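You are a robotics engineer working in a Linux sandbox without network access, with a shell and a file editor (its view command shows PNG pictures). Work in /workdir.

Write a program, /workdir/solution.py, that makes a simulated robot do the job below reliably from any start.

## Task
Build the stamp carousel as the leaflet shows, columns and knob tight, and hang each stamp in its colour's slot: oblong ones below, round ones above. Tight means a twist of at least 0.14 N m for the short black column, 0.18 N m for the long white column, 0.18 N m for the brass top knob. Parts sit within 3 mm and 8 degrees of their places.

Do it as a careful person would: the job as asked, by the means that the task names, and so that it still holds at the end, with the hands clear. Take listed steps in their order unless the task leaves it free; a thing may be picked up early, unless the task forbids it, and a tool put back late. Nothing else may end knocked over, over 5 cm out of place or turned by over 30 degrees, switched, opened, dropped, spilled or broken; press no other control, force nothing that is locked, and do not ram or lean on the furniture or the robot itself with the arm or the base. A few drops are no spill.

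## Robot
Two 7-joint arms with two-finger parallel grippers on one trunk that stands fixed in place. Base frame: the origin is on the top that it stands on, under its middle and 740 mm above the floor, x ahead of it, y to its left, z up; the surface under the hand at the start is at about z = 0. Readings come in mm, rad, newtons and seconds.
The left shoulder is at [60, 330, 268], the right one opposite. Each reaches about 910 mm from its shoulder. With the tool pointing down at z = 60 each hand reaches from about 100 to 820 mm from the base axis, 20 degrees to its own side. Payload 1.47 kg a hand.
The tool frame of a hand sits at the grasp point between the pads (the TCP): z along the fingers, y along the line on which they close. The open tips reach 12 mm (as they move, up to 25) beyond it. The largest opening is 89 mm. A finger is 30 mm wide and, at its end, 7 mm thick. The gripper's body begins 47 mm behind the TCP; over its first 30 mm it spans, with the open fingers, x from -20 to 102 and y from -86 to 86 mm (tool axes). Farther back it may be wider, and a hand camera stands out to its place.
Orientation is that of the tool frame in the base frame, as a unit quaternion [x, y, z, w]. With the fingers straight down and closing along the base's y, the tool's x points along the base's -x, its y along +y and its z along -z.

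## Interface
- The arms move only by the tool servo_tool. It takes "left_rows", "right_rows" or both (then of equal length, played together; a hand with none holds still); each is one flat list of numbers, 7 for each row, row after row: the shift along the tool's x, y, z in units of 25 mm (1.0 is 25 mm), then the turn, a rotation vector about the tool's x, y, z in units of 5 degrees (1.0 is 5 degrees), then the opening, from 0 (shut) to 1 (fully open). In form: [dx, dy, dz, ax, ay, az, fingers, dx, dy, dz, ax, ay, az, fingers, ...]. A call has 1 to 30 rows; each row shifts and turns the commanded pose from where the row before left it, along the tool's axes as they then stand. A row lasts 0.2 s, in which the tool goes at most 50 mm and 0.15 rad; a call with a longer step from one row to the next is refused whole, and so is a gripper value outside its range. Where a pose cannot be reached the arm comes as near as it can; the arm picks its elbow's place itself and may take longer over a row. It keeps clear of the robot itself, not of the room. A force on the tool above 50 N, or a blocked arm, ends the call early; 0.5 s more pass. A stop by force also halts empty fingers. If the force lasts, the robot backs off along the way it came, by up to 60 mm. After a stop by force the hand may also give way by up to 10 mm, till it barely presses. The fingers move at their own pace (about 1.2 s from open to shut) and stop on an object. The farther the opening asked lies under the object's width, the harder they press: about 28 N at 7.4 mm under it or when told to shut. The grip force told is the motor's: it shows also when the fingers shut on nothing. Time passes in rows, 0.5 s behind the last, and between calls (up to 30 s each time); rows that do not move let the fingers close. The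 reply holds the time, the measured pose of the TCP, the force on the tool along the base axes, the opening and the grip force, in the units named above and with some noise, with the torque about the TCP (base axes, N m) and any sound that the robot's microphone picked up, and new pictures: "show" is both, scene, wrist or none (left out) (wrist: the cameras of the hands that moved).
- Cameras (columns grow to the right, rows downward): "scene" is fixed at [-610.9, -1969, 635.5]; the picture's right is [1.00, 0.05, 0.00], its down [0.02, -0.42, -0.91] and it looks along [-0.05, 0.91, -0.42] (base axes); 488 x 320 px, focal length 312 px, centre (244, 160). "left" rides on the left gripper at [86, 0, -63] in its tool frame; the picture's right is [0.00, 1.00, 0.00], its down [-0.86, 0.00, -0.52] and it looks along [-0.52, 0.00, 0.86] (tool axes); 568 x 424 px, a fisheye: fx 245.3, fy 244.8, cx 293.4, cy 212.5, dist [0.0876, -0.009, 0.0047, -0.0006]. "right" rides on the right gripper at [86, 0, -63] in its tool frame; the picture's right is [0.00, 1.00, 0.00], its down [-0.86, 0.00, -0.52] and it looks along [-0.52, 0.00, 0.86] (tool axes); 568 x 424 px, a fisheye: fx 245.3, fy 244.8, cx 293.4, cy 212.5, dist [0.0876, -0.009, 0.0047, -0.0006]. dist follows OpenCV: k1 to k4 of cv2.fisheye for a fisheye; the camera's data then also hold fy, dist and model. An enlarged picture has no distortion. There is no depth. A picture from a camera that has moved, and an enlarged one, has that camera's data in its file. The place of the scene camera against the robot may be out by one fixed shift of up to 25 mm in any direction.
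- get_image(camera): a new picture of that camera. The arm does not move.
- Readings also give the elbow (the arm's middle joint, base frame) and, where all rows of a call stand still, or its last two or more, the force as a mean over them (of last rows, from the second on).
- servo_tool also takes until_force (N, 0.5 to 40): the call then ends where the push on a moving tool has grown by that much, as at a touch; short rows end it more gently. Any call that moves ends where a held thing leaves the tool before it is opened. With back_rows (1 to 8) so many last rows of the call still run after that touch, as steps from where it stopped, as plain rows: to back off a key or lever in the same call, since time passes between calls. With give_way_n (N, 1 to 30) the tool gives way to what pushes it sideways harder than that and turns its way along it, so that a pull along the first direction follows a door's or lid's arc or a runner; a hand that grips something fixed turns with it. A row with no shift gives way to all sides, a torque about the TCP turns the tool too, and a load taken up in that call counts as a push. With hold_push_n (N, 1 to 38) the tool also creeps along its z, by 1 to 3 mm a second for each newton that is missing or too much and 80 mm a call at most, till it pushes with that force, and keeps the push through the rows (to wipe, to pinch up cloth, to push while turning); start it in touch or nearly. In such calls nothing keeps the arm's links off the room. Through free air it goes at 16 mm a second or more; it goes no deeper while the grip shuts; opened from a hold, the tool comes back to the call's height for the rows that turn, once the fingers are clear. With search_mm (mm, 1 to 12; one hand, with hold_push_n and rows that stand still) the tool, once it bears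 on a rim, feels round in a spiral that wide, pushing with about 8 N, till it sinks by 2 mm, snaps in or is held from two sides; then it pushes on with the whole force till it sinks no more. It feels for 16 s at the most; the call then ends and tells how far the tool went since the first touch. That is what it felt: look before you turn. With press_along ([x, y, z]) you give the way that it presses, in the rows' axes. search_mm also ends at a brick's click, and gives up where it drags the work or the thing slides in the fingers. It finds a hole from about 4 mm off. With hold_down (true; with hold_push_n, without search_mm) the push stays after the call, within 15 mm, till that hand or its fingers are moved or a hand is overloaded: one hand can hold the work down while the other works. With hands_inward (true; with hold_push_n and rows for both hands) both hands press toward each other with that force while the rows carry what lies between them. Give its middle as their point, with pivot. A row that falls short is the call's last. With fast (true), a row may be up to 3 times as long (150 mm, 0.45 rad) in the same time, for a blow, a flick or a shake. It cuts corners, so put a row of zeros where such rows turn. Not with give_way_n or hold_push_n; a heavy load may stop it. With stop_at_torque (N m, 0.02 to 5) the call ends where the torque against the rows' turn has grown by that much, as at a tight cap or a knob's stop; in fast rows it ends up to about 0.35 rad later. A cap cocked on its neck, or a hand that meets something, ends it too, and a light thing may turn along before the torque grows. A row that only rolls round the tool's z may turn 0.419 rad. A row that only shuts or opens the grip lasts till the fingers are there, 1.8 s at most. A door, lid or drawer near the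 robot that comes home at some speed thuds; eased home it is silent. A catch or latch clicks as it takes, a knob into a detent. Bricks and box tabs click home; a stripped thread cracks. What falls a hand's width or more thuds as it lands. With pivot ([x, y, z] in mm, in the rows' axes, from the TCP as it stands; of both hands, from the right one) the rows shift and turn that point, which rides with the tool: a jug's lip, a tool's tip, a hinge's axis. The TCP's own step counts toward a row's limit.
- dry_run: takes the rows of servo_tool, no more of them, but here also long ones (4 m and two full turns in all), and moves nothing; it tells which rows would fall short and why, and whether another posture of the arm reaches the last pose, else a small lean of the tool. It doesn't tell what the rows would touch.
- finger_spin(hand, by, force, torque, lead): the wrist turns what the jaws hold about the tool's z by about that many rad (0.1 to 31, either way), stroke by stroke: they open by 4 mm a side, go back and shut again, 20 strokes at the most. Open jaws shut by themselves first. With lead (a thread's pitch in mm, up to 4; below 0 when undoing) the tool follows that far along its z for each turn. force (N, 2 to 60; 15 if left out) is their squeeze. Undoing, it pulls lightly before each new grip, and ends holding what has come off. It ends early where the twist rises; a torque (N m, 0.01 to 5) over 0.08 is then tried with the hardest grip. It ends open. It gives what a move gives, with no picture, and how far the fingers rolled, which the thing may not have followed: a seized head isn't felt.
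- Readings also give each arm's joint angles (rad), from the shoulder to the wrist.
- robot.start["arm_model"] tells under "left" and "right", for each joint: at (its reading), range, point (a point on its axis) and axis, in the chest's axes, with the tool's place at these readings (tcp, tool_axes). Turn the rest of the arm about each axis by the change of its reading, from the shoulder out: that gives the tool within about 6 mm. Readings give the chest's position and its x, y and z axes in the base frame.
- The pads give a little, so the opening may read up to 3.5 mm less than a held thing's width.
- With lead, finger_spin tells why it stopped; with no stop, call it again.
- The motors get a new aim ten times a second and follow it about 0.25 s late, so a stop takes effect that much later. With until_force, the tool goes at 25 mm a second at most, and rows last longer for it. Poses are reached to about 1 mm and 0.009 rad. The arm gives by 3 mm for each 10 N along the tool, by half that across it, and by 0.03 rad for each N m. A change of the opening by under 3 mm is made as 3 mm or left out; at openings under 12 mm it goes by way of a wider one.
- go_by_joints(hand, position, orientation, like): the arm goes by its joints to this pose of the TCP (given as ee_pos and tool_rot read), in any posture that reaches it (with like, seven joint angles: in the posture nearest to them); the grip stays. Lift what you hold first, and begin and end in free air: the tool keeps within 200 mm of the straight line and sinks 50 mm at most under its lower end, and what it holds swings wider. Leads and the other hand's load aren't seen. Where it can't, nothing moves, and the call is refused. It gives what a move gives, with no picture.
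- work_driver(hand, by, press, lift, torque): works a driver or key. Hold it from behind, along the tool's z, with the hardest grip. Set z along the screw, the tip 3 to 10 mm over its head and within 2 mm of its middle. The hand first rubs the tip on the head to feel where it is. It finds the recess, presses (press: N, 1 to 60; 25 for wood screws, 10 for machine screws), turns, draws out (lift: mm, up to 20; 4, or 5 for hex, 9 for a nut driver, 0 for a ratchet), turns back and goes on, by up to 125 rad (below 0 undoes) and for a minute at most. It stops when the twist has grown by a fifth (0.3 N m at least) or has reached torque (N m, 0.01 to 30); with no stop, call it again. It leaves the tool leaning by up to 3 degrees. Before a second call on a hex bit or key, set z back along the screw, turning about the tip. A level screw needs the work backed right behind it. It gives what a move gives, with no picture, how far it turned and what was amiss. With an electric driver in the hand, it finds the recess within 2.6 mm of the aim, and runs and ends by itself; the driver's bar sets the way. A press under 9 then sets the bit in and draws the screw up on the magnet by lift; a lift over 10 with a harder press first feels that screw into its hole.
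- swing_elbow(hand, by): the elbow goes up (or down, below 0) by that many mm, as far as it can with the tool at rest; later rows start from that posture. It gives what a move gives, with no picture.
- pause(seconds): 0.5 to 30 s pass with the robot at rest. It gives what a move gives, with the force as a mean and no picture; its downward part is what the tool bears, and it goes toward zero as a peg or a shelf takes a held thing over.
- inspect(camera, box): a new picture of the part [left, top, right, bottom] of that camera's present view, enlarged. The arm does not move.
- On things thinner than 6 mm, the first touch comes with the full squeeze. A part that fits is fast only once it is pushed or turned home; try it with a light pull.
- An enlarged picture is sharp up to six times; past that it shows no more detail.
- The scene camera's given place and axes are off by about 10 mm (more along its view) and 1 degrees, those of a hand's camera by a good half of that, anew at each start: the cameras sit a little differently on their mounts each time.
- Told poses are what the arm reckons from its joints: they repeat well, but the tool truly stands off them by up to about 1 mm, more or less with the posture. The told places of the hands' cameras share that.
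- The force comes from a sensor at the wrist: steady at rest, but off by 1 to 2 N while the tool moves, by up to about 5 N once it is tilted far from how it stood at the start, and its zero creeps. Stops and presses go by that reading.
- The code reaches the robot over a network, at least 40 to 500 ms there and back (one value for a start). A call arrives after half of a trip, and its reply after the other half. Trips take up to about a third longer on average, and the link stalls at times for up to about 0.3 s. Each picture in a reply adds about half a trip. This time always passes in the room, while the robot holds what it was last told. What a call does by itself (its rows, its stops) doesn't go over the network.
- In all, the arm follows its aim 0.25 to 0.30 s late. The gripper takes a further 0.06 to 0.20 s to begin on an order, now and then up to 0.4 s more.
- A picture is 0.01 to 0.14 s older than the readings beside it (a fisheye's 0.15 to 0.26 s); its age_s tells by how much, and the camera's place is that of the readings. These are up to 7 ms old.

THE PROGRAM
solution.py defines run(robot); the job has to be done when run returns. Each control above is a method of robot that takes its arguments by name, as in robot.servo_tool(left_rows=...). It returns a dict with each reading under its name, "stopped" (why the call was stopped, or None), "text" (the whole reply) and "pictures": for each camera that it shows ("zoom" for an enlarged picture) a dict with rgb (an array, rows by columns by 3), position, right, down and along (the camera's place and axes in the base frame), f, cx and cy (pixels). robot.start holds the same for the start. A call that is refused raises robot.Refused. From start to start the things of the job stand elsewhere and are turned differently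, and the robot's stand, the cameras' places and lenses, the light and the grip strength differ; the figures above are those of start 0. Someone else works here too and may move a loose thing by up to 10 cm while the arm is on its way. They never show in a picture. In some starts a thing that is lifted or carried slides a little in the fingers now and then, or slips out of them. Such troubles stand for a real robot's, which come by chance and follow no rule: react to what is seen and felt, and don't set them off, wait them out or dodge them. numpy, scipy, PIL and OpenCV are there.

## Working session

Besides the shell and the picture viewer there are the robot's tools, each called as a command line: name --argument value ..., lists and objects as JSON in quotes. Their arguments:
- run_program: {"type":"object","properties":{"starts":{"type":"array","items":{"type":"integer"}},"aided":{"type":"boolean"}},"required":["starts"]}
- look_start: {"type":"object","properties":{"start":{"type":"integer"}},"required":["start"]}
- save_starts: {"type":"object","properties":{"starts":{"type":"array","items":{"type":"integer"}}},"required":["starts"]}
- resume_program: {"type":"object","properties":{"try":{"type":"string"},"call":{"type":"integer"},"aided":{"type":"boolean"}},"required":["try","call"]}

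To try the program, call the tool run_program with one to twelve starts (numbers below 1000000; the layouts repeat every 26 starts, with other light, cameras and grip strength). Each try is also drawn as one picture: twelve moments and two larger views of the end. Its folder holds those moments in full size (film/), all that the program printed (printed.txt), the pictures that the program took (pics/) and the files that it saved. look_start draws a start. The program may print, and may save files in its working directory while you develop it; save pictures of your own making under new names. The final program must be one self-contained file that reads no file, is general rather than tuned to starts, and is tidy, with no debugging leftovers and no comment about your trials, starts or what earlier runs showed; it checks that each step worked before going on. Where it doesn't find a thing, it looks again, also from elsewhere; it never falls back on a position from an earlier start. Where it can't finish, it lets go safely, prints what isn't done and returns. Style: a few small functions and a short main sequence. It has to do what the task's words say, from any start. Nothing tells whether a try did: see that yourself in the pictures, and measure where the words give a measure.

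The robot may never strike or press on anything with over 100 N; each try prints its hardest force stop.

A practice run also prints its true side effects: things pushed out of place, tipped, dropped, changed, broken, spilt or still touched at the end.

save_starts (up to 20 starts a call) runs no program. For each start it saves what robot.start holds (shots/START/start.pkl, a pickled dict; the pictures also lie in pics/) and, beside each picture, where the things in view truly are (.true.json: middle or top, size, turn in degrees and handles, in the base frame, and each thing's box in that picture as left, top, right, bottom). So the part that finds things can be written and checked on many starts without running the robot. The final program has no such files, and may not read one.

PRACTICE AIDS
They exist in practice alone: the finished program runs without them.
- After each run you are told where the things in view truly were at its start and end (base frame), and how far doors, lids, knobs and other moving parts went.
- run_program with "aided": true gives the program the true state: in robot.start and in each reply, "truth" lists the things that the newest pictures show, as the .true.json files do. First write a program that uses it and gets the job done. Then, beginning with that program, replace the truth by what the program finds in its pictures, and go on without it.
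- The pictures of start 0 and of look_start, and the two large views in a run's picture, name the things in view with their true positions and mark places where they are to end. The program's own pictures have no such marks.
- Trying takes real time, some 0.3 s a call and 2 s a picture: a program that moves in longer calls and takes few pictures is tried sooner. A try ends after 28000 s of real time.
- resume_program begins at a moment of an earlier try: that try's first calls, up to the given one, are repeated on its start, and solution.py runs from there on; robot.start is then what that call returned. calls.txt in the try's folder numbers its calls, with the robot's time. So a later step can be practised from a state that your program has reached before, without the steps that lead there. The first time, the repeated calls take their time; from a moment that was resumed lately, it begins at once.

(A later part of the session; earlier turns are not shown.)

```bash
cd /workdir && wc -l src/* && cat src/00_head* src/10_geometry* src/15_things*
```

```text
   12 src/00_head.py
  144 src/10_geometry.py
  150 src/15_things.py
   94 src/20_arm.py
  254 src/25_vision.py
  242 src/30_hand.py
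   91 src/40_cell.py
  390 src/50_find.py
  238 src/60_plan.py
  248 src/70_steps.py
   77 src/80_main.py
 1940 total
from contextlib import suppress
from functools import lru_cache
from itertools import islice, product

import cv2
import numpy as np
from scipy.optimize import least_squares
from scipy.sparse.csgraph import dijkstra
from scipy.spatial.distance import cdist
from scipy.spatial.transform import Rotation


# ---------------------------------------------------------------- geometry

X, Y, Z = np.eye(3)
RANDOM = np.random.default_rng(0)


class Trouble(Exception):
    """A step did not work out and has to be planned anew."""


class NoWay(Trouble):
    """An arm cannot get to a posture."""


def turn(axis, angle):
    x, y, z = axis
    k = np.array([[0, -z, y], [z, 0, -x], [-y, x, 0]])
    return np.eye(3) + np.sin(angle) * k + (1 - np.cos(angle)) * k @ k


def rotvec(matrix):
    return Rotation.from_matrix(matrix).as_rotvec()


def from_rotvec(vector):
    return Rotation.from_rotvec(vector).as_matrix()


def unit(v):
    return v / (np.linalg.norm(v, axis=-1, keepdims=True) + 1e-12)


def heading(angle):
    return np.array([np.cos(angle), np.sin(angle), 0.0])


def circle(count):
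    return np.array([heading(2 * np.pi * k / count) for k in range(count)])


def bearing(v):
    return np.arctan2(v[1], v[0])


def wrap(angle, period=2 * np.pi):
    return (angle + period / 2) % period - period / 2


def frame(z, x):
    """Axes with the given z, and an x as near as can be to the given one."""
    y = unit(np.cross(z, x))
    return np.stack([np.cross(y, unit(z)), y, unit(z)], 1)


def down(yaw):
    """Tool axes with the fingers straight down and the camera toward yaw."""
    return frame(-Z, heading(yaw))


class Pose:
    def __init__(self, p=(0, 0, 0), R=np.eye(3)):
        self.p, self.R = np.array(p, float), R

    def __matmul__(self, other):
        if isinstance(other, Pose):
            return Pose(self.p + self.R @ other.p, self.R @ other.R)
        return np.asarray(other) @ self.R.T + self.p

    def __add__(self, shift):
        return Pose(self.p + shift, self.R)

    def __sub__(self, shift):
        return Pose(self.p - shift, self.R)

    def inverse(self):
        return Pose(-self.R.T @ self.p, self.R.T)

    def nudged(self, shift, spin=(0, 0, 0)):
        """Shifted along and turned about its own axes."""
        return self @ Pose(shift, from_rotvec(spin))

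    @property
    def yaw(self):
        return bearing(self.R[:, 0])

    @property
    def axis(self):
        return self.R[:, 2]


def upright(position, yaw=0.0):
    return Pose(position, turn(Z, yaw))


def apart(a, b):
    """The distance between two points as seen from above."""
    return np.hypot(*(a - b)[:2])


def alike(a, b):
    return np.linalg.norm(a.p - b.p) < 30 and np.linalg.norm(rotvec(a.R.T @ b.R)) < 0.6


class Solids:
    """Boxes and cylinders, each given as (pose, half sizes); a cylinder has two: radius and half length."""

    def __init__(self, items):
        self.p = np.array([pose.p for pose, _ in items])[:, None]
        self.R = np.array([pose.R for pose, _ in items])
        self.half = np.array([[h[0], h[-2] if len(h) == 3 else 1e6, h[-1]] for _, h in items])[:, None]
        self.round = np.array([len(h) == 2 for _, h in items])[:, None]

    def gap(self, balls):
        """The distance of each ball (x, y, z, radius) from the nearest solid."""
        local = np.abs((balls[:, :3] - self.p) @ self.R)
        local[..., 0] = np.where(self.round, np.hypot(local[..., 0], local[..., 1]), local[..., 0])
        out = local - self.half
        distance = np.linalg.norm(np.maximum(out, 0), axis=2) + np.minimum(out.max(2), 0)
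        return distance.min(0) - balls[:, 3]

    def hide(self, points, eye):
        """For each solid and point, whether the solid stands between the point and the eye."""
        start, way = (eye - self.p) @ self.R, (points - eye) @ self.R + 1e-9
        middle, spread = -start / way, self.half / np.abs(way)
        first, last = (middle - spread).max(2), (middle + spread).min(2)
        square = (way[..., :2] ** 2).sum(2)
        middle = -(start[..., :2] * way[..., :2]).sum(2) / square
        spread = middle ** 2 + (self.half[..., 0] ** 2 - (start[..., :2] ** 2).sum(2)) / square
        spread = np.where(self.round, np.sqrt(np.maximum(spread, 0)), np.inf)
        return np.minimum(np.minimum(last, middle + spread), 0.997) > np.maximum(np.maximum(first, middle - spread), 0)


def ball_gap(a, b):
    return (cdist(a[:, :3], b[:, :3]) - a[:, 3:] - b[:, 3]).min()


def ball_row(a, b, radius, count):
    return np.c_[np.linspace(a, b, count), np.full(count, radius)]


def placed(pose, balls):
    return np.c_[pose @ balls[:, :3], balls[:, 3]]


# ---------------------------------------------------------------- the things of the job

LOWER_COLOURS = 'red', 'orange', 'yellow', 'green', 'teal', 'blue', 'purple', 'black'
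UPPER_COLOURS = 'red', 'white', 'green', 'yellow', 'blue', 'black'
LYING = frame(X, Z)


class Part:
    """A convex piece of a thing, in the thing's frame."""

    def __init__(self, colour, corners, is_round=True):
        self.colour, self.corners = colour, corners
        low, high = corners.min(0), corners.max(0)
        self.middle, half = (low + high) / 2, (high - low) / 2
        self.half = half[::2] if is_round else half
        spread = corners[np.linspace(0, len(corners) - 1, 19).astype(int)] - self.middle
        self.probes = self.middle + np.vstack([0.75 * spread, 0.35 * spread[::4]])


def turned(colour, *profile, at=0):
    """A part of round section, from its (radius, height) pairs."""
    ring = circle(48 if profile[0][0] > 40 else 24)
    return Part(colour, at + np.vstack([radius * ring + height * Z for radius, height in profile]))


class Kind:
    """A thing's shape, standing on its origin with z up, and how it is gripped."""

    def __init__(self, parts, main, tips, width, marks=(), notches=(), labels=(), sides=(), rests=(Pose(),), turns=1):
        self.parts, self.main = parts, parts[main]
        self.marks, self.notches, self.labels = list(marks), list(notches), list(labels)
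        self.faint = self.main.colour == 'white' and main > 0  # then it is told by the colour of its foot
        self.cues = [self.main, *self.marks[:1], *parts[:self.faint]]
        self.telling = {0, main, -1} | {k for k, part in enumerate(parts) if part.colour == 'steel'}
        self.tips, self.width = tips, width  # from above: the fingertips' height and what they close on
        self.sides = sides  # the heights at which it can be taken from the side
        self.rests, self.turns = rests, turns  # how it may lie on the table, the usual way first
        self.height = max(part.corners[:, 2].max() for part in parts)
        self.radius = max(np.hypot(*part.corners[:, :2].T).max() for part in parts)
        self.is_plate = self.radius > 50
        self.balls = np.vstack([covering(part) for part in parts])

    def lowest(self, pose):
        return min((pose @ part.corners)[:, 2].min() for part in self.parts)

    def rests_as_usual(self, pose):
        return abs(pose.axis[2] - self.rests[0].axis[2]) < 0.3


def covering(part):
    """Balls that fill out a part, for keeping it clear of things while it is carried."""
    half = part.half
    if len(half) == 3:
        return np.array([[x, y, part.middle[2], half[2]] for x in (-4, 4) for y in np.linspace(-14, 14, 4)])
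    if half[0] > 40:
        return np.array([[*(r * heading(a) + part.middle), 4] for r in (half[0] - 4, 0.6 * half[0])
                         for a in np.linspace(0, 2 * np.pi, 32, endpoint=False)])
    radius = min(half)
    if half[0] > 1.2 * radius:
        return np.array([[*((half[0] - radius) * heading(a) + part.middle), radius] for a in np.arange(6) * np.pi / 3])
    end = (half[1] - radius) * Z
    return ball_row(part.middle - end, part.middle + end, radius, int(end[2] / radius * 1.5) + 2)


def column_kind(colour, length):
    parts = [turned(colour, (12.7, 0), (12.7, length)), turned('steel', (3.6, length), (3.6, length + 24))]
    rims = [turned(colour, (12.6, -0.2), (12.6, -0.1)), turned('black', (4, -0.2), (4, -0.1))]
    return Kind(parts, 0, length - 24, 26, notches=rims, sides=[14, 21, 6, 0, *range(30, length, 8)],
                rests=[Pose(12.6 * Z, LYING), Pose()])


def disc_kind(radius, colours):
    slots = {colour: 2 * np.pi * k / len(colours) for k, colour in enumerate(colours)}
    dots = [turned(colour, (7.2, 3.1), (7.2, 3.2), at=(radius - 37) * heading(a)) for colour, a in slots.items()]
    notch = np.array([(radius - x, y, 3.1) for x in (3, 22) for y in (-6.2, 6.2)])
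    kind = Kind([turned('grey', (radius, 0), (radius, 3)), turned('grey', (15.8, 3), (15.8, 15))], 0, 5.5, 31,
                marks=dots, notches=[Part('not grey', notch @ turn(Z, a).T) for a in slots.values()], turns=48)
    kind.slots, kind.hook = slots, radius - 18  # where a stamp hangs
    return kind


def cuboid(colour, *spans):
    return Part(colour, np.array(list(product(*spans)), float), is_round=False)


def stamp_kind(colour, oblong):
    """The label of an oblong stamp faces its x."""
    labels = [cuboid('paper', (9.6, 9.9), (-21, 21), (2, 15.4))] if oblong else []
    if oblong:
        block = cuboid('wood or paper', (-9.5, 9.5), (-20.7, 20.7), (2.3, 15.8))
        lying = [Pose(10 * Z, LYING), Pose(23.5 * Z, turn(Y, 0.23) @ frame(X, Y))]
    else:
        block, lying = turned('wood', (13.5, 0), (13.5, 15)), [Pose(13.5 * Z, turn(Y, 0.05) @ LYING)]
    head = turned(colour, (5, 40), (8.5, 42), (10.3, 45), (11, 50), (11, 56), (10, 60), (7.5, 63.3), (3.5, 65))
    return Kind([block, turned(colour, (4.3, 15), (4.3, 40)), head], 2, 44, 22, labels=labels, sides=(10, 4, 16),
                rests=[Pose(), *lying], turns=24 if oblong else 1)


BASE = Kind([turned('black', (75, 0), (75, 9)), turned('black', (16, 12), (16, 24)),
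             turned('steel', (4, 24), (4, 33))], 0, 14.5, 32)
KNOB = Kind([turned('yellow', (12, 0), (12, 10)), turned('yellow', (12, 10), (15.6, 11.3), (15.6, 25), (11.2, 29.8))], 1, 11, 32,
            sides=(-6,), rests=[Pose(), Pose(16 * Z, LYING)])


class Thing:
    def __init__(self, name, kind, support=None, seat=Pose(), twist=0.0, keyed=False):
        self.name, self.kind = name, kind
        self.support, self.seat = support, seat  # what it belongs on, and its pose in that thing's frame
        self.twist, self.keyed = twist, keyed  # the twist that it must hold, and whether it must face a given way
        self.hangs = seat.p[2] < 0
        self.pose, self.last_seen = None, None  # the pose is None while it is lost or held
        self.seated, self.tight = support is None, not twist
        self.sought = False  # whether it has been looked for in vain
        self.label = 0.0  # how sure it is that an oblong stamp's label is where its pose says

    @property
    def place(self):
        return self.support.pose @ self.seat

    @property
    def mounted(self):
        """Whether it is at its place on the carousel, well seated or not."""
        return bool(self.support and self.support.pose) and np.linalg.norm(self.pose.p - self.place.p) < 25

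    def faces_right(self, pose):
        return not self.keyed or abs(wrap(pose.yaw - self.place.yaw)) < np.radians(5.5)

    def rests_on(self, other):
        return self is other or bool(self.support and self.support.rests_on(other))

    def solids(self, pose=None, parts=None):
        return [((pose or self.pose) @ Pose(part.middle), part.half) for part in parts or self.kind.parts]


def stamps_for(disc, oblong):
    return [Thing(f'{colour} {"oblong" if oblong else "round"} stamp', stamp_kind(colour, oblong), disc,
                  upright(disc.kind.hook * heading(angle) - 40 * Z, angle), keyed=oblong)
            for colour, angle in disc.kind.slots.items()]


def job_list(base):
    """The things to be fitted, in the leaflet's order."""
    short = Thing('short black column', column_kind('black', 62), base, Pose(24 * Z), twist=0.14)
    large = Thing('large disc', disc_kind(91.5, LOWER_COLOURS), base, upright(86 * Z, np.radians(-89.5)), keyed=True)
    long = Thing('long white column', column_kind('white', 74), large, Pose(16 * Z), twist=0.18)
    small = Thing('small disc', disc_kind(66.5, UPPER_COLOURS), large, upright(90 * Z, np.radians(6.5)), keyed=True)
    knob = Thing('brass knob', KNOB, small, Pose(16 * Z), twist=0.18)
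    return [short, large, long, *stamps_for(large, True), small, knob, *stamps_for(small, False)]
```

```bash
cd /workdir && cat src/20_arm* src/25_vision*
```

```text
# ---------------------------------------------------------------- the arms

FULL_OPENING = 88.8
JOINT_MARGIN = 0.04


def fingertip(opening):
    """How far the fingertips reach beyond the TCP."""
    return np.sqrt(55 ** 2 - (opening / 2 - 9.5) ** 2) - 30


@lru_cache(None)
def hand_balls(opening):
    """Balls that cover the gripper and its camera, in the tool frame."""
    tip, half, balls = fingertip(opening), opening / 2, []
    for side in (1, -1):
        balls += [(x, side * (half + 3.5), tip - 4, 4) for x in (-11, -4, 4, 11)]
        balls += [(x, side * (half + 6.5), tip - z, 7) for x in (-8, 0, 8) for z in (15, 26, 37)]
        balls += [(0, side * (half + 7), tip - 48, 14), (0, side * (half + 25), tip - 60, 13),
                  (0, side * (41 + 0.38 * opening), -40 - 0.26 * opening, 13),
                  (0, side * 29, -64, 25), (0, side * 17, -102, 37), (0, side * 15, -140, 41),
                  (-46, side * 6, -90, 15), (-46, side * 6, -106, 15), (86, side * 4, -72, 22)]
    return np.array(balls + [(0, 0, -64, 25), (55, 0, -105, 20), (84, 0, -88, 20)], float)


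class Kinematics:
    def __init__(self, model, chest):
        self.at, self.limits = np.array(model['at']), np.array(model['range'])
        self.points, self.axes = np.array(model['point']) + chest, unit(np.array(model['axis']))
        self.tool = Pose(np.array(model['tcp']) + chest, np.array(model['tool_axes']).T)
        self.shoulder = self.points[0]

    def chain(self, q):
        """The tool's pose, and a point on and the direction of each joint's axis."""
        R, shift, points, axes = np.eye(3), np.zeros(3), [], []
        for point, axis, angle in zip(self.points, self.axes, q - self.at):
            points.append(R @ point + shift)
            axes.append(R @ axis)
            R = R @ turn(axis, angle)
            shift = points[-1] - R @ point
        return Pose(shift, R) @ self.tool, np.array(points), np.array(axes)

    def allows(self, q):
        return q is not None and (np.abs(q - self.limits.mean(1)) < np.ptp(self.limits, axis=1) / 2 - JOINT_MARGIN).all()

    def slack(self, q):
        """How far the elbow is from being folded shut; close to that it swings out by itself in straight moves."""
        return self.limits[3, 1] - q[3]

    def solve(self, pose, seed):
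        """Joint angles near the seed, with its third joint kept and without regard to stops, that reach the pose."""
        q, free = np.array(seed, float), [0, 1, 3, 4, 5, 6]
        for _ in range(25):
            tool, points, axes = self.chain(q)
            error = np.r_[(pose.p - tool.p) / 300, rotvec(pose.R @ tool.R.T)]
            if np.abs(error).max() < 1e-3:
                return wrap(q - self.limits.mean(1)) + self.limits.mean(1)
            jacobian = np.c_[np.cross(axes, tool.p - points) / 300, axes].T[:, free]
            step = np.linalg.solve(jacobian.T @ jacobian + 1e-4 * np.eye(6), jacobian.T @ error)
            q[free] += step * min(1, 0.7 / np.abs(step).max())
        return None

    def postures(self, pose):
        """Postures that reach the pose, the one with the elbow straight above first."""
        wrist = pose @ [0, 0, -240] - self.shoulder
        reach, sense = np.hypot(*wrist[:2]), self.axes[0, 2]
        for swivel in (0, 0.5, -0.5, 1.0, -1.0) if 125 < reach and np.linalg.norm(wrist) < 740 else ():
            q = np.array([sense * bearing(wrist) - swivel, (reach - 480) / 380, swivel, 2.2, 0, 0.9, 0])
            q[6] = -sense * bearing(self.chain(q)[0].R.T @ pose.R[:, 0])
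            q = self.solve(pose, q)
            if self.allows(q):
                yield q

    def folded(self, facing, roll=0, lean=0.75):
        """The posture with the hand drawn in and up toward that bearing, fingers down."""
        return np.array([self.axes[0, 2] * facing, -lean, 0, 2.3, 0, 0.84 + lean, roll])

    def body(self, q):
        """The tool's pose, balls round the arm's near part and balls round its far part."""
        tool, points, axes = self.chain(q)
        shoulder, elbow, wrist = points[1], points[3], points[4]
        along = axes[4] * np.sign(axes[4] @ (wrist - elbow))
        foot, bend, out = shoulder * [1, 1, 0], wrist - 228 * along, -self.axes[0, 2] * axes  # the arms are mirror images
        near = [ball_row(foot + 30 * Z, foot + 78 * Z, 67, 2), ball_row(foot + 125 * Z, shoulder, 55, 4),
                ball_row(shoulder - 88 * out[1], shoulder + 25 * out[1], 47, 3),
                ball_row(0.67 * shoulder + 0.33 * points[2] - 55 * out[1], points[2], 56, 4)]
        far = [ball_row(elbow - 5 * out[3], elbow + 85 * out[3], 56, 3),
               ball_row(elbow + 84 * out[3], bend + 82 * out[3], 46, 3)[1:],
               ball_row(bend + 12 * out[3], bend + 100 * along, 52, 3),
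               ball_row(wrist - 75 * along + 45 * out[5], wrist + 55 * out[5], 45, 2),
               ball_row(wrist, tool @ [0, 0, -250], 46, 2), ball_row(tool @ [0, 0, -212], tool @ [0, 0, -175], 46, 2)]
        return tool, np.vstack(near), np.vstack(far)


# ---------------------------------------------------------------- seeing

HUES = {  # logs of red over green and of blue over both, against the table's colour; pale and full shades
    'table': [(0, 0), (-0.04, 0.15), (0.02, -0.1)], 'wood': [(0.13, -0.22), (0.22, -0.42)],
    'red': [(0.5, -0.25), (0.95, -0.55)], 'orange': [(0.46, -0.72), (0.58, -1.2)],
    'yellow': [(0.12, -0.75), (0.18, -1.25)], 'green': [(-0.4, -0.06), (-0.75, -0.15)],
    'teal': [(-0.5, 0.35), (-1.05, 0.67)], 'blue': [(-0.17, 0.6), (-0.42, 1.0)],
    'purple': [(0.22, 0.35), (0.43, 0.62)]}
BITS = {name: 1 << k for k, name in enumerate([*HUES, 'black', 'grey', 'white', 'steel', 'not grey'])}
BITS['paper'], BITS['wood or paper'] = BITS['table'] | BITS['white'], BITS['wood'] | BITS['white']


def hues(rgb):
    red, green, blue = np.moveaxis(np.log(rgb + 0.06), -1, 0)
    return red - green, blue - (red + green) / 2, np.maximum(np.maximum(red, green), blue) - 0.06


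def name_colours(rgb):
    """For each pixel, the bits of the colours that it may have; the picture is given in units of the table's colour."""
    warm, cool, light = hues(cv2.GaussianBlur(rgb, (0, 0), 0.7))
    codes = np.array([BITS[name] for name, shades in HUES.items() for _ in shades], np.uint16)
    bits = codes[np.argmin([(warm - a) ** 2 + (cool - b) ** 2 for shades in HUES.values() for a, b in shades], 0)]
    cool = cool - 0.08 * light
    bare = ((np.abs(warm) < 0.05) & (np.abs(cool) < 0.035) & (light > -0.8)).astype(np.float32)
    light = light - cv2.blur(light * bare, (91, 91)) / (cv2.blur(bare, (91, 91)) + 0.05)
    plain = bits == BITS['table']
    bits[plain] = 0
    for name, rule in dict(table=(cool < 0.05) & (light > -0.9), black=(light - 1.5 * cool < -0.66) & (light < -0.35),
                           grey=(cool > 0.075) & (light > -0.7), steel=(cool > 0.04) | (light < -0.5),
                           white=(light + 7 * cool > 0.36) & (light > -0.35)).items():
        bits[plain & rule] |= BITS[name]
    bits[bits & BITS['grey'] == 0] |= BITS['not grey']
    return bits


class View:
    """A picture of a hand's camera."""

    def __init__(self, hand, picture):
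        self.hand, self.picture = hand, picture
        self.told_axes = np.array([picture['right'], picture['down'], picture['along']], float)
        self.focal, self.centre = np.array([[picture['f'], picture['fy']], [picture['cx'], picture['cy']]])
        self.rgb, self.robot = picture['rgb'], Solids(hand.screens())
        pixels = np.mgrid[4:self.rgb.shape[1]:8, 4:self.rgb.shape[0]:8].reshape(2, -1).T
        pixels = pixels[self.shows_table(pixels, hand.cell.screens())]
        if len(pixels) > 60:
            samples = self.rgb[pixels[:, 1], pixels[:, 0]].astype(float)
            samples = samples[samples.max(1) > 0.6 * np.percentile(samples.max(1), 80)]
            warm, cool, _ = hues(samples / 120)
            typical = np.argsort(cool)[len(cool) // 6:len(cool) // 3]
            alike = np.hypot(warm - np.median(warm[typical]), cool - np.median(cool[typical]))
            hand.table_colour = np.median(samples[alike <= max(0.05, alike.min())], 0).astype(np.float32)
        self.table_colour = hand.table_colour
        self.bits = name_colours(self.rgb / self.table_colour)

    @property
    def eye(self):
        return self.picture['position'] - self.hand.bias + self.hand.mount[:3] @ self.told_axes

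    @property
    def axes(self):
        return cv2.Rodrigues(self.hand.mount[3:])[0] @ self.told_axes

    def bend(self, angle):
        (a, b, c, d), square = self.picture['dist'], angle ** 2
        return 1 + square * (a + square * (b + square * (c + square * d)))

    def project(self, points):
        local = (points - self.eye) @ self.axes.T
        off = np.hypot(local[..., :1], local[..., 1:2]) + 1e-9
        angle = np.minimum(np.arctan2(off, local[..., 2:]), 1.7)
        return local[..., :2] * (angle * self.bend(angle) / off) * self.focal + self.centre

    def on_plane(self, pixels, height):
        flat = (pixels - self.centre) / self.focal
        angle = off = np.hypot(flat[:, :1], flat[:, 1:]) + 1e-9
        for _ in range(8):
            angle = off / self.bend(angle)
        rays = np.c_[flat / off * np.sin(angle), np.cos(angle)] @ self.axes
        return self.eye + rays * (height - self.eye[2]) / np.minimum(rays[:, 2:], -1e-3)

    def framed(self, pixels):
        """Whether pixels lie within the picture and the lens's circle."""
        height, width = self.rgb.shape[:2]
        u, v = pixels[..., 0], pixels[..., 1]
        return ((u > 3) & (u < width - 4) & (v > 3) & (v < height - 4)
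                & (np.hypot(u - self.centre[0], v - self.centre[1]) < 0.48 * width))

    def shows(self, points, screens):
        seen = self.framed(self.project(points))
        for solids in (self.robot, screens):
            if seen.any():
                seen[seen] = ~solids.hide(points[seen], self.eye).any(0)
        return seen

    def shows_table(self, pixels, screens):
        points = self.on_plane(pixels, 0.5)
        clear = self.hand.cell.on_table(points)
        clear[clear] = self.shows(points[clear], screens)
        return clear

    def index(self, pixels):
        u, v = np.moveaxis(np.rint(pixels).astype(int), -1, 0)
        return v.clip(0, self.rgb.shape[0] - 1), u.clip(0, self.rgb.shape[1] - 1)

    def has(self, pixels, colour):
        return self.bits[self.index(pixels)] & BITS[colour] > 0

    def outline(self, corners):
        """Points on the outline of a convex body, their pixels and the outward normals there."""
        middle, eye = corners.mean(0), self.eye
        local = (corners - eye) @ frame(middle - eye, self.axes[1] + 0.01)
        flat = local[:, :2] / np.maximum(local[:, 2:], 1)
        hull = cv2.convexHull(np.float32(1000 * flat), returnPoints=False)[:, 0]
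        hull = np.r_[hull, hull[0]]
        run = np.r_[0, np.cumsum(np.linalg.norm(np.diff(self.project(corners[hull]), axis=0), axis=1))]
        count = int(np.clip(run[-1] / 4, 12, 90))
        at = (np.arange(count) + np.array([[0.5], [0.4], [0.6]])) / count * run[-1]
        points = np.stack([np.interp(at, run, corners[hull, k]) for k in range(3)], 2)
        pixels, before, after = self.project(points)
        normals = unit((after - before)[:, ::-1] * [1, -1])
        normals *= np.sign(((pixels - self.project(middle)) * normals).sum(1, keepdims=True))
        return points[0], pixels, normals

    def edges(self, pixels, normals, colour, reach):
        """How far along each normal the edge of that colour lies, and how well it looks the part."""
        steps = np.arange(-2 * reach - 4, 2 * reach + 5) / 2
        lines = np.float32(pixels[:, None] + steps[:, None] * normals[:, None])
        shades = cv2.remap(self.rgb, lines[..., 0], lines[..., 1], cv2.INTER_CUBIC).astype(float)
        slope = np.linalg.norm(shades[:, 4:] - shades[:, :-4], axis=2)
        match = self.has(lines, colour)
        inside, outside = match[:, :-8] | match[:, 1:-7], ~match[:, 8:]
        before, here, after = slope[:, 1:-3], slope[:, 2:-2], slope[:, 3:-1]
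        contrast = here / (shades[:, 4:-4].sum(2) / 3 + 25) * (here >= before) * (here >= after)
        merit = np.sqrt(contrast) * (0.35 + inside) * (0.7 + outside) * np.exp(-0.7 * (steps[4:-4] / reach) ** 2)
        best = np.arange(len(pixels)), merit.argmax(1)
        shift = (before - after)[best] / ((before - 2 * here + after)[best] - 1e-6)
        return (steps[4:-4][best[1]] + shift.clip(-2, 2) / 4,
                (contrast[best] > 0.06) * (0.4 + 0.6 * inside[best]) * (0.6 + 0.4 * outside[best]))


class Trace:
    """The edges that a view shows near the outline of a thing in a supposed pose."""

    def __init__(self, view, thing, pose, screens, reach):
        kind, bodies, found = thing.kind, thing.kind.parts + thing.kind.labels, []
        own = Solids(thing.solids(pose, bodies))
        self.view, self.scale = view, view.picture['f'] / np.linalg.norm(pose @ kind.main.middle - view.eye)
        for index, part in enumerate(bodies + kind.marks + kind.notches):
            points, pixels, normals = view.outline(pose @ part.corners)
            seen = view.shows(points, screens) & ~own.hide(points, view.eye)[np.arange(len(bodies)) != index].any(0)
            off, merit = view.edges(pixels, normals, part.colour, int(np.clip(reach * self.scale, 2, 14)))
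            found.append(np.c_[pose.inverse() @ points, normals, pixels + off[:, None] * normals, merit,
                               np.full(len(off), -1 if part in kind.marks else index)][seen])
        found = np.vstack(found)
        self.points, self.normals, self.pixels = found[:, :3], found[:, 3:5], found[:, 5:7]
        self.merit, self.part = found[:, 7], found[:, 8]

    def misses(self, pose):
        return ((self.view.project(pose @ self.points) - self.pixels) * self.normals).sum(1)

    def agreement(self, pose):
        return self.merit * np.exp(-(self.misses(pose) / (1.1 + 0.7 * self.scale)) ** 2)


def fit(views, thing, pose, screens, freedom, axes=np.eye(3), reaches=(5, 3, 1.5)):
    """Moves a thing's pose, by about the given freedom along and round the axes, till its outline meets the edges.
    Returns the pose and the share of the outline that is borne out."""
    pivot, state = Pose(pose @ thing.kind.main.middle, axes), np.zeros(6)
    local = pivot.inverse() @ pose
    hidden = thing.kind.labels and all(view.shows(pose @ thing.kind.parts[0].probes, screens).mean() < 0.3 for view in views)
    if thing.kind.turns == 1 or hidden:  # the turn about its own axis does not show
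        freedom = freedom * np.r_[1, 1, 1, np.abs(pose.axis @ axes) < 0.7]

    def moved(x):
        return pivot.nudged((x * freedom)[:3], (x * freedom)[3:]) @ local

    for reach in reaches:
        traces = [Trace(view, thing, moved(state), screens, reach) for view in views]
        weight = np.concatenate([trace.merit for trace in traces])
        if weight.sum() < 6:
            return pose, 0.0
        for _ in range(4):
            trials = [np.concatenate([trace.misses(trial) for trace in traces])
                      for trial in map(moved, state + 1e-3 * np.eye(7, 6, -1))]
            slopes = (np.array(trials[1:]) - trials[0]) / 1e-3
            pull = slopes * weight / (1 + (trials[0] / (0.3 * reach + 0.3)) ** 2)
            state = state - np.linalg.solve(pull @ slopes.T + np.eye(6), pull @ trials[0] + state)
    pose = moved(state)
    agreement = np.concatenate([trace.agreement(pose) for trace in traces])
    part = np.concatenate([trace.part for trace in traces])
    shares = [agreement[part == k].mean() for k in thing.kind.telling if (part == k).sum() > 4]
    return pose, (agreement.mean() + min(shares, default=0)) / 2 * min(1, len(part) / 25)


def likeness(view, kind, origins, axes):
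    """For many poses at once, how much of a thing's inside has the right colour."""
    score, weight = 0, 0
    for part in kind.parts + kind.marks:
        probes = part.probes[::1 if part in kind.parts else 8]
        pixels = view.project(origins[..., None, :] + probes @ np.swapaxes(axes, -1, -2))
        shaded, credit = ('table', 0.7 if kind.faint else 0.4) if part.colour == 'white' else (kind.main.colour, 0.4)
        match = np.maximum(view.has(pixels, part.colour), credit * view.has(pixels, shaded))
        share = 0.3 if min(part.half) < 4.5 and part is not kind.main else 1
        score, weight = score + share * np.where(view.framed(pixels), match, 0.5).mean(-1), weight + share
    return score / weight


def standing_out(view, kind, origins, axes):
    """For many poses at once, how well the sides of a thing's parts stand out from what is behind them."""
    score = 0
    for part, side in product(kind.parts, (1, -1)):
        spine = part.middle + np.outer([-0.7, 0, 0.7], part.half[-1] * Z)
        spine = origins[..., None, :] + spine @ np.swapaxes(axes, -1, -2)
        across = side * unit(np.cross(axes[..., None, :, 2], spine - view.eye))
        inner, outer = (view.project(spine + (part.half[0] + step) * across) for step in (-3.5, 3.5))
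        shades = [view.rgb[view.index(pixels)].astype(np.float32) for pixels in (inner, outer)]
        contrast = np.abs(shades[0] - shades[1]).sum(-1) / (shades[0].sum(-1) + 75)
        score = score + (contrast.clip(0, 0.2) * view.has(inner, part.colour)).mean(-1)
    return score


def headings(kind, rest):
    """The axes of a thing that rests that way, for each way that it may face."""
    return np.array([turn(Z, bearing(way)) @ rest.R for way in circle(kind.turns if rest.axis[2] > 0.9 else 24)])


def guesses(view, kind, cue, rest, screens):
    """The likeliest poses, each with its score, for a thing resting that way where the colour of its cue shows."""
    middle, step = rest @ cue.middle, np.clip(cue.half[0] / 8, 3.5, 7)
    pixels = np.argwhere(view.bits[::2, ::2] & BITS[cue.colour])[:, ::-1] * 2
    spots, first = np.unique(np.rint(view.on_plane(pixels, middle[2])[:, :2] / step) @ [1, 1j], return_index=True)
    spots = np.c_[spots.real * step, spots.imag * step, np.full(len(spots), middle[2])]
    spots = spots[view.shows_table(pixels[first], screens) & (np.linalg.norm(spots - view.eye, axis=1) < 750)]
    if len(spots) == 0:
        return []
    rings = np.multiply.outer([0.65 * cue.half[0], cue.half[0] + 12], circle(8))
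    pixels = view.project(spots[:, None, None] + rings)
    inside, outside = np.where(view.framed(pixels), view.has(pixels, cue.colour), 0.6).mean(2).T
    order = np.argsort(outside - 2 * inside)
    order = order[((inside > 0.55) & (outside < 0.7))[order]][:150]
    spots, spill = spots[order], (outside[order, None] - 0.25).clip(0)
    axes = headings(kind, rest)
    origins = spots[:, None] - axes @ cue.middle
    scores, best = likeness(view, kind, origins, axes) - spill / 2, []
    while len(best) < 3 and scores.max(initial=0) > 0.55:
        spot, way = np.unravel_index(scores.argmax(), scores.shape)
        near = np.linalg.norm(spots - spots[spot], axis=1) < 1.5 * cue.half[0] + 8
        middle = np.average(origins[near, way], 0, np.exp(40 * scores[near, way]))
        best.append((scores[spot, way], Pose(middle, axes[way])))
        scores[near] = 0
    return best
```

```bash
cd /workdir && cat src/30_hand* src/40_cell*
```

```text
# ---------------------------------------------------------------- the hands

SWEEP = np.array([600, 600, 350, 450, 250, 300, 110])  # mm that a hand may travel for a radian of each joint
BERTH = 13  # the room that the robot asks for round its links
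STILL = np.zeros(3), np.zeros(3)


def shortest_path(costs, free):
    """The cheapest chain of nodes from node 0 to node 1 whose legs are all free, or None."""
    while True:
        path, before = [1], dijkstra(costs, indices=0, return_predecessors=True)[1]
        if before[1] < 0:
            return None
        while path[0]:
            path.insert(0, before[path[0]])
        blocked = next((leg for leg in zip(path, path[1:]) if not free(*leg)), None)
        if blocked is None:
            return path
        costs[blocked] = np.inf


class Hand:
    """One arm with its gripper and camera."""

    def __init__(self, cell, name):
        self.cell, self.name = cell, name
        self.arm = Kinematics(cell.reply['arm_model'][name], np.array(cell.reply['chest position']))
        self.side = np.sign(self.arm.shoulder[1])
        self.bias = np.zeros(3)  # by which this arm's readings differ from the first one's
        self.mount = np.zeros(6)  # by how much the camera sits shifted and turned
        self.table_colour = np.float32([150, 140, 115])
        self.aim, self.opening = self.pose, self.width
        self.load, self.hold = None, None  # the thing held, and its pose in the tool frame
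        self.misfits = 0  # how often the load, held as it is, would not go into its place
        self.rest = None  # the posture in which it waits
        self.goal, self.barred = self.q, []  # the posture last gone to, and those that have led nowhere

    def read(self, what):
        return np.array(self.cell.reply[f'{self.name}_{what}'], float)

    @property
    def pose(self):
        return Pose(self.read('ee_pos') - self.bias, Rotation.from_quat(self.read('tool_rot')).as_matrix())

    @property
    def q(self):
        return self.read('joint angles')

    @property
    def width(self):
        return float(self.read('grip_width'))

    @property
    def other(self):
        return next(hand for hand in self.cell.hands if hand is not self)

    def end_balls(self):
        balls = hand_balls(round(self.width))
        return np.vstack([balls, placed(self.hold, self.load.kind.balls)]) if self.load else balls

    def balls(self):
        tool, near, far = self.arm.body(self.q)
        return np.vstack([near, far, placed(tool, self.end_balls())])

    def berth(self, q=None, end=None):
        """The balls that the other arm has to keep out of."""
        tool, near, far = self.arm.body(self.q if q is None else q)
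        end = placed(tool, self.end_balls() if end is None else end)
        return np.vstack([near + [0, 0, 0, BERTH], far + [0, 0, 0, BERTH + 7], end])

    def screens(self):
        """The parts of the robot that may stand in this hand's pictures, as solids."""
        tool, half, tip = self.pose, self.width / 2, fingertip(self.width)
        gripper = [(tool.nudged([0, side * (half + out), tip - back]), size) for side in (1, -1)
                   for out, back, size in [(4, 5, (16, 4, 6)), (7.5, 30, (16, 7.5, 21)), (23, 62, (18, 19, 14))]]
        gripper.append((tool.nudged([0, 0, -66]), (24, 50, 20)))
        balls = np.vstack([self.arm.body(self.q)[1], self.other.balls()])
        return gripper + [(Pose(ball[:3]), (ball[3], ball[3])) for ball in balls if 12 < ball[3] > ball[2] - tool.p[2] - 60]

    def look(self):
        self.cell.call('pause', seconds=0.5)
        return View(self, self.cell.call('get_image', camera=self.name)['pictures'][self.name])

    def gap(self, q, solids, end, rival):
        """The room that a posture leaves to the solids, the arm itself and the balls round the other arm."""
        tool, near, far = self.arm.body(q)
        end = placed(tool, end)
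        every = np.vstack([near[-4:], far, end])
        return min(solids.gap(every).min(), ball_gap(every, rival), ball_gap(np.vstack([far[-5:], end]), near) - BERTH)

    def reach(self, poses, solids, end, margin, rival=None):
        """A posture at the first pose from which the others can be gone through with that margin, or None."""
        if any(solids.gap(placed(pose, end)).min() < margin for pose in poses[::-1]):
            return None
        rival = self.other.berth(self.other.rest) if rival is None else rival
        failed = [q for q in self.barred if alike(self.arm.chain(q)[0], poses[0])]
        for first in self.arm.postures(poses[0]) if len(failed) < 2 else ():
            if any(np.abs(first - q).max() < 0.3 for q in failed):
                continue
            q = first
            for pose in poses:
                before, q = q, self.arm.solve(pose, q)
                if (not self.arm.allows(q) or self.arm.slack(q) < min(0.12, 0.02 * margin)
                        or np.abs(q - before).max() > 2 or self.gap(q, solids, end, rival) < margin):
                    break
            else:
                return first
        return None

    def route(self, goal, margin):
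        """Postures that lead to the goal by straight moves of the joints, or None; near its ends the margin shrinks."""
        solids, end, rival, start = self.cell.solids(), self.end_balls(), self.other.berth(), self.q
        slack = [min(margin, self.gap(q, solids, end, rival) - 1.5) for q in (start, goal)]
        nodes = []
        for share in (0, 0.5, 1):
            q = start + share * (goal - start)
            nodes += [q + lift * np.array([0, -1, 0, 0, 0, np.cos(q[4]), 0]) for lift in (0.15, 0.4)]
            tool = self.arm.chain(q)[0]
            facing = bearing(tool.p - self.arm.shoulder)
            nodes += [self.arm.solve(tool + lift * Z, q) for lift in (60, 160)]
            nodes += [self.arm.folded(facing, roll, lean) for roll in {start[6], goal[6], q[6]} for lean in (0.75, 1.2)]

        def usable(q):
            return self.arm.allows(q) and self.arm.chain(q)[0].p[2] > 120 and self.gap(q, solids, end, rival) > margin

        nodes = [start, goal, *filter(usable, nodes)]

        @lru_cache(None)
        def free(i, j):
            count = int(np.abs(nodes[j] - nodes[i]) @ SWEEP / 25) + 3
            way, steps = np.linspace(nodes[i], nodes[j], count), np.arange(count)
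            tips = np.array([self.arm.chain(q)[0].p for q in way])
            if tips[:, 2].min() < min(tips[0, 2], tips[-1, 2]) - 35:
                return False
            rise = (steps - count / 6).clip(0)
            first, last = slack[0] if i == 0 else margin, slack[1] if j == 1 else margin
            need = np.minimum(first + rise, last + rise[::-1]).clip(None, margin)
            return all(self.gap(way[k], solids, end, rival) >= need[k] for k in sorted(steps[1:-1], key=lambda k: k % 5))

        for _ in range(4):
            costs = cdist(nodes, nodes, 'chebyshev') + 0.8
            path = shortest_path(costs, free)
            if path:
                return [nodes[k] for k in path[1:]]
            tries = [nodes[k] + RANDOM.normal(0, [0.3, 0.3, 0.3, 0.3, 0.2, 0.3, 0.8]) for k in (0, 1, -1) * 15]
            nodes += [q for q in tries if usable(q)][:12]
        return None

    def swing(self, q, pose=None, splits=3):
        """Goes straight to a posture, in halves if need be."""
        start, pose = self.q, pose or self.arm.chain(q)[0]
        strays = np.linalg.norm(self.arm.chain((start + q) / 2)[0].p - (self.pose.p + pose.p) / 2) > 120
        reply = None if strays else self.cell.call(
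            'go_by_joints', hand=self.name, position=(pose.p + self.bias).tolist(), like=q.tolist(),
            orientation=Rotation.from_matrix(pose.R).as_quat().tolist())
        if reply:
            self.aim = self.pose if reply['stopped'] else pose
            self.feel()
            if reply['stopped']:
                raise Trouble(reply['stopped'])
        elif splits:
            self.swing((start + q) / 2, None, splits - 1)
            self.swing(q, pose, splits - 1)
        else:
            raise NoWay(f'the {self.name} arm finds no way')

    def travel(self, goal, pose=None):
        """Goes to a posture, and to the pose meant by it, round everything that is known."""
        self.goal = goal
        try:
            route = self.route(goal, 18) or self.route(goal, 9)
            if not route:
                raise NoWay(f'there is no free way for the {self.name} arm')
            for q in route[:-1]:
                self.swing(q)
            self.swing(goal, pose)
        except NoWay:
            self.barred.append(goal)
            raise

    def park(self):
        if np.abs(self.q - self.rest).max() > 0.3:
            self.travel(self.rest)

    def rows(self, rows, **options):
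        """Plays rows of (shift in mm, turn in rad) along the tool's axes; tells whether they were cut short."""
        flat = [float(v) for shift, spin in rows
                for v in (*np.divide(shift, 25), *np.degrees(spin) / 5, min(1, self.opening / FULL_OPENING))]
        reply = self.cell.call('servo_tool', **{self.name + '_rows': flat}, **options)
        for shift, spin in rows:
            self.aim = self.aim.nudged(shift, spin)
        beyond = not reply or 'out of reach' in reply['text']
        if beyond and options:
            self.barred.append(self.goal)
        short = beyond or bool(reply['stopped'])
        if short or options.keys() - {'until_force'}:
            self.aim = self.pose
        self.feel()
        return short

    def slide(self, target, speed=150, **options):
        """Moves the tool on a straight line; tells whether it was stopped on the way."""
        start, q = self.aim, self.arm.solve(target, self.q)
        if q is not None and self.arm.slack(q) < min(0.03, self.arm.slack(self.q)):
            raise NoWay(f'the {self.name} arm cannot fold any further')
        shift, spin = target.p - start.p, rotvec(start.R.T @ target.R)
        count = int(max(np.linalg.norm(shift) / (0.2 * speed), np.linalg.norm(spin) / 0.1)) + 1
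        rows = [((start.R @ from_rotvec(spin * k / count)).T @ shift / count, spin / count) for k in range(count)]
        return any(self.rows(rows[k:k + 30], **options) for k in range(0, count, 30))

    def withdraw(self, distance):
        """Draws the hand back along its fingers, or else straight up."""
        for target in (self.aim.nudged([0, 0, -distance]), self.aim + distance * Z):
            with suppress(NoWay):
                return self.slide(target)

    def grip(self, opening):
        self.opening = opening
        self.rows([STILL])

    def feel(self):
        """Notices when the load has slipped out of the fingers."""
        if self.load and self.width < 14:
            thing, self.load = self.load, None
            thing.last_seen = self.pose @ self.hold
            raise Trouble(f'the {thing.name} slipped out of the fingers')

    def close_on(self, thing, pose, width, excess=3):
        """Shuts the fingers on a thing, which they centre and square up between them."""
        self.grip(0)
        if not width - 5 < self.width < width + excess:
            raise Trouble(f'the fingers did not close well on the {thing.name}')
        hold, level = self.pose.inverse() @ pose, thing.kind.tips * Z
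        self.load = thing
        self.hold = Pose(hold @ level * [1, 0, 1], frame(hold.axis * [1, 0, 1], hold.R[:, 0])).nudged(-level)
        thing.pose, thing.last_seen, self.misfits = None, pose, 0

    def give_up_load(self):
        thing, self.load = self.load, None
        thing.pose = thing.last_seen = self.pose @ self.hold


# ---------------------------------------------------------------- the workplace

NEAR, FAR = np.array([[-360, -572], [428, 592]])  # the table's corners, from where the base is put out
MAST = [(Pose([-45, 0, 400], turn(Y, -0.1)), (30, 400)), (Pose([0, 0, 30]), (52, 32))]
LEAFLET_LEAN = turn(Y, 0.35)


def furniture(middle, leaflet):
    """The table, the walls behind and to its left, the cabinet to its right and the leaflet's stand, as solids.
    As long as the leaflet has not been found, a wider stretch is kept free for it."""
    foot, width = (middle + 200 * X, 290) if leaflet is None else (leaflet, 213)
    return [(Pose(middle + [0, 0, -515]), (2000, 2000, 500)),
            (Pose(middle + [FAR[0] + 500, 0, 0]), (500, 2000, 2000)),
            (Pose(middle + [0, FAR[1] + 493, 0]), (2000, 500, 2000)),
            (Pose(middle + [490, NEAR[1] - 515, 0]), (500, 500, 2000)),
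            (Pose(foot, LEAFLET_LEAN).nudged([37, 0, 142]), (40, width, 142))]


class Cell:
    """The robot, and what it knows of the things round it."""

    def __init__(self, robot):
        self.robot, self.reply = robot, robot.start
        self.hands = [Hand(self, 'left'), Hand(self, 'right')]
        self.middle, self.leaflet = None, None  # of the table, and of the leaflet's lower edge
        self.base = Thing('base', BASE)
        self.things = [self.base, *job_list(self.base)]
        self.shaken = False  # whether the carousel may have been moved
        self.doubted = False  # whether the last glance at it suggested so
        self.wound = 0.0  # how its uppermost disc was turned when the last thread was tightened
        self.kept_clear = []  # solids in which nothing is to be put down for now
        self.verdicts = {}  # what has been worked out about holds since the robot last moved

    def call(self, control, **arguments):
        """The robot's reply, or None if it refuses."""
        try:
            reply = getattr(self.robot, control)(**arguments)
        except self.robot.Refused:
            return None
        if 'left_ee_pos' in reply:
            self.reply, self.verdicts = reply, {}
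        return reply

    def fixed(self, *without):
        items = [] if self.middle is None else furniture(self.middle, self.leaflet)
        items += MAST + [(Pose(hand.arm.shoulder * [1, 1, 0]), (65, 12)) for hand in self.hands]
        return items + [item for thing in self.things if thing.pose and thing not in without for item in thing.solids()]

    def solids(self, *without):
        """What the arms have to keep clear of."""
        return Solids(self.fixed(*without))

    def screens(self, *without):
        """What may block a camera's view."""
        return Solids(self.fixed(*without) + [item for hand in self.hands if hand.load not in (None, *without)
                                              for item in hand.load.solids(hand.pose @ hand.hold)])

    def has_room(self, thing, pose):
        return self.solids().gap(placed(pose, thing.kind.balls)).min() > -6

    def on_table(self, points):
        if self.middle is None:
            return (np.abs(points[:, :2] - [250, 0]) < 350).all(1)
        spots = (points - self.middle)[:, :2]
        return ((spots > NEAR + 8) & (spots < FAR - 8)).all(1)

    def nearest_hands(self, point):
        return sorted(self.hands, key=lambda hand: apart(hand.arm.shoulder, point))

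    def carrier(self):
        return next((hand for hand in self.hands if hand.load), None)

    def lost(self):
        return [thing for thing in self.things if not thing.pose and all(hand.load is not thing for hand in self.hands)]

    def loose(self):
        return [thing for thing in self.things if thing.pose and not thing.seated]

    def carousel(self):
        return [thing for thing in self.things if thing.seated or thing.pose and thing.mounted]

    def plates(self):
        return [thing for thing in self.carousel() if thing.kind.is_plate]

    def move_carousel(self, part, pose):
        """Takes a part's new pose: the whole carousel shifts with it, and what rests on a disc turns with it."""
        change, shift = pose @ part.pose.inverse(), pose.p - part.pose.p
        for thing in self.carousel():
            thing.pose = change @ thing.pose if part.keyed and thing.rests_on(part) else thing.pose + shift
```

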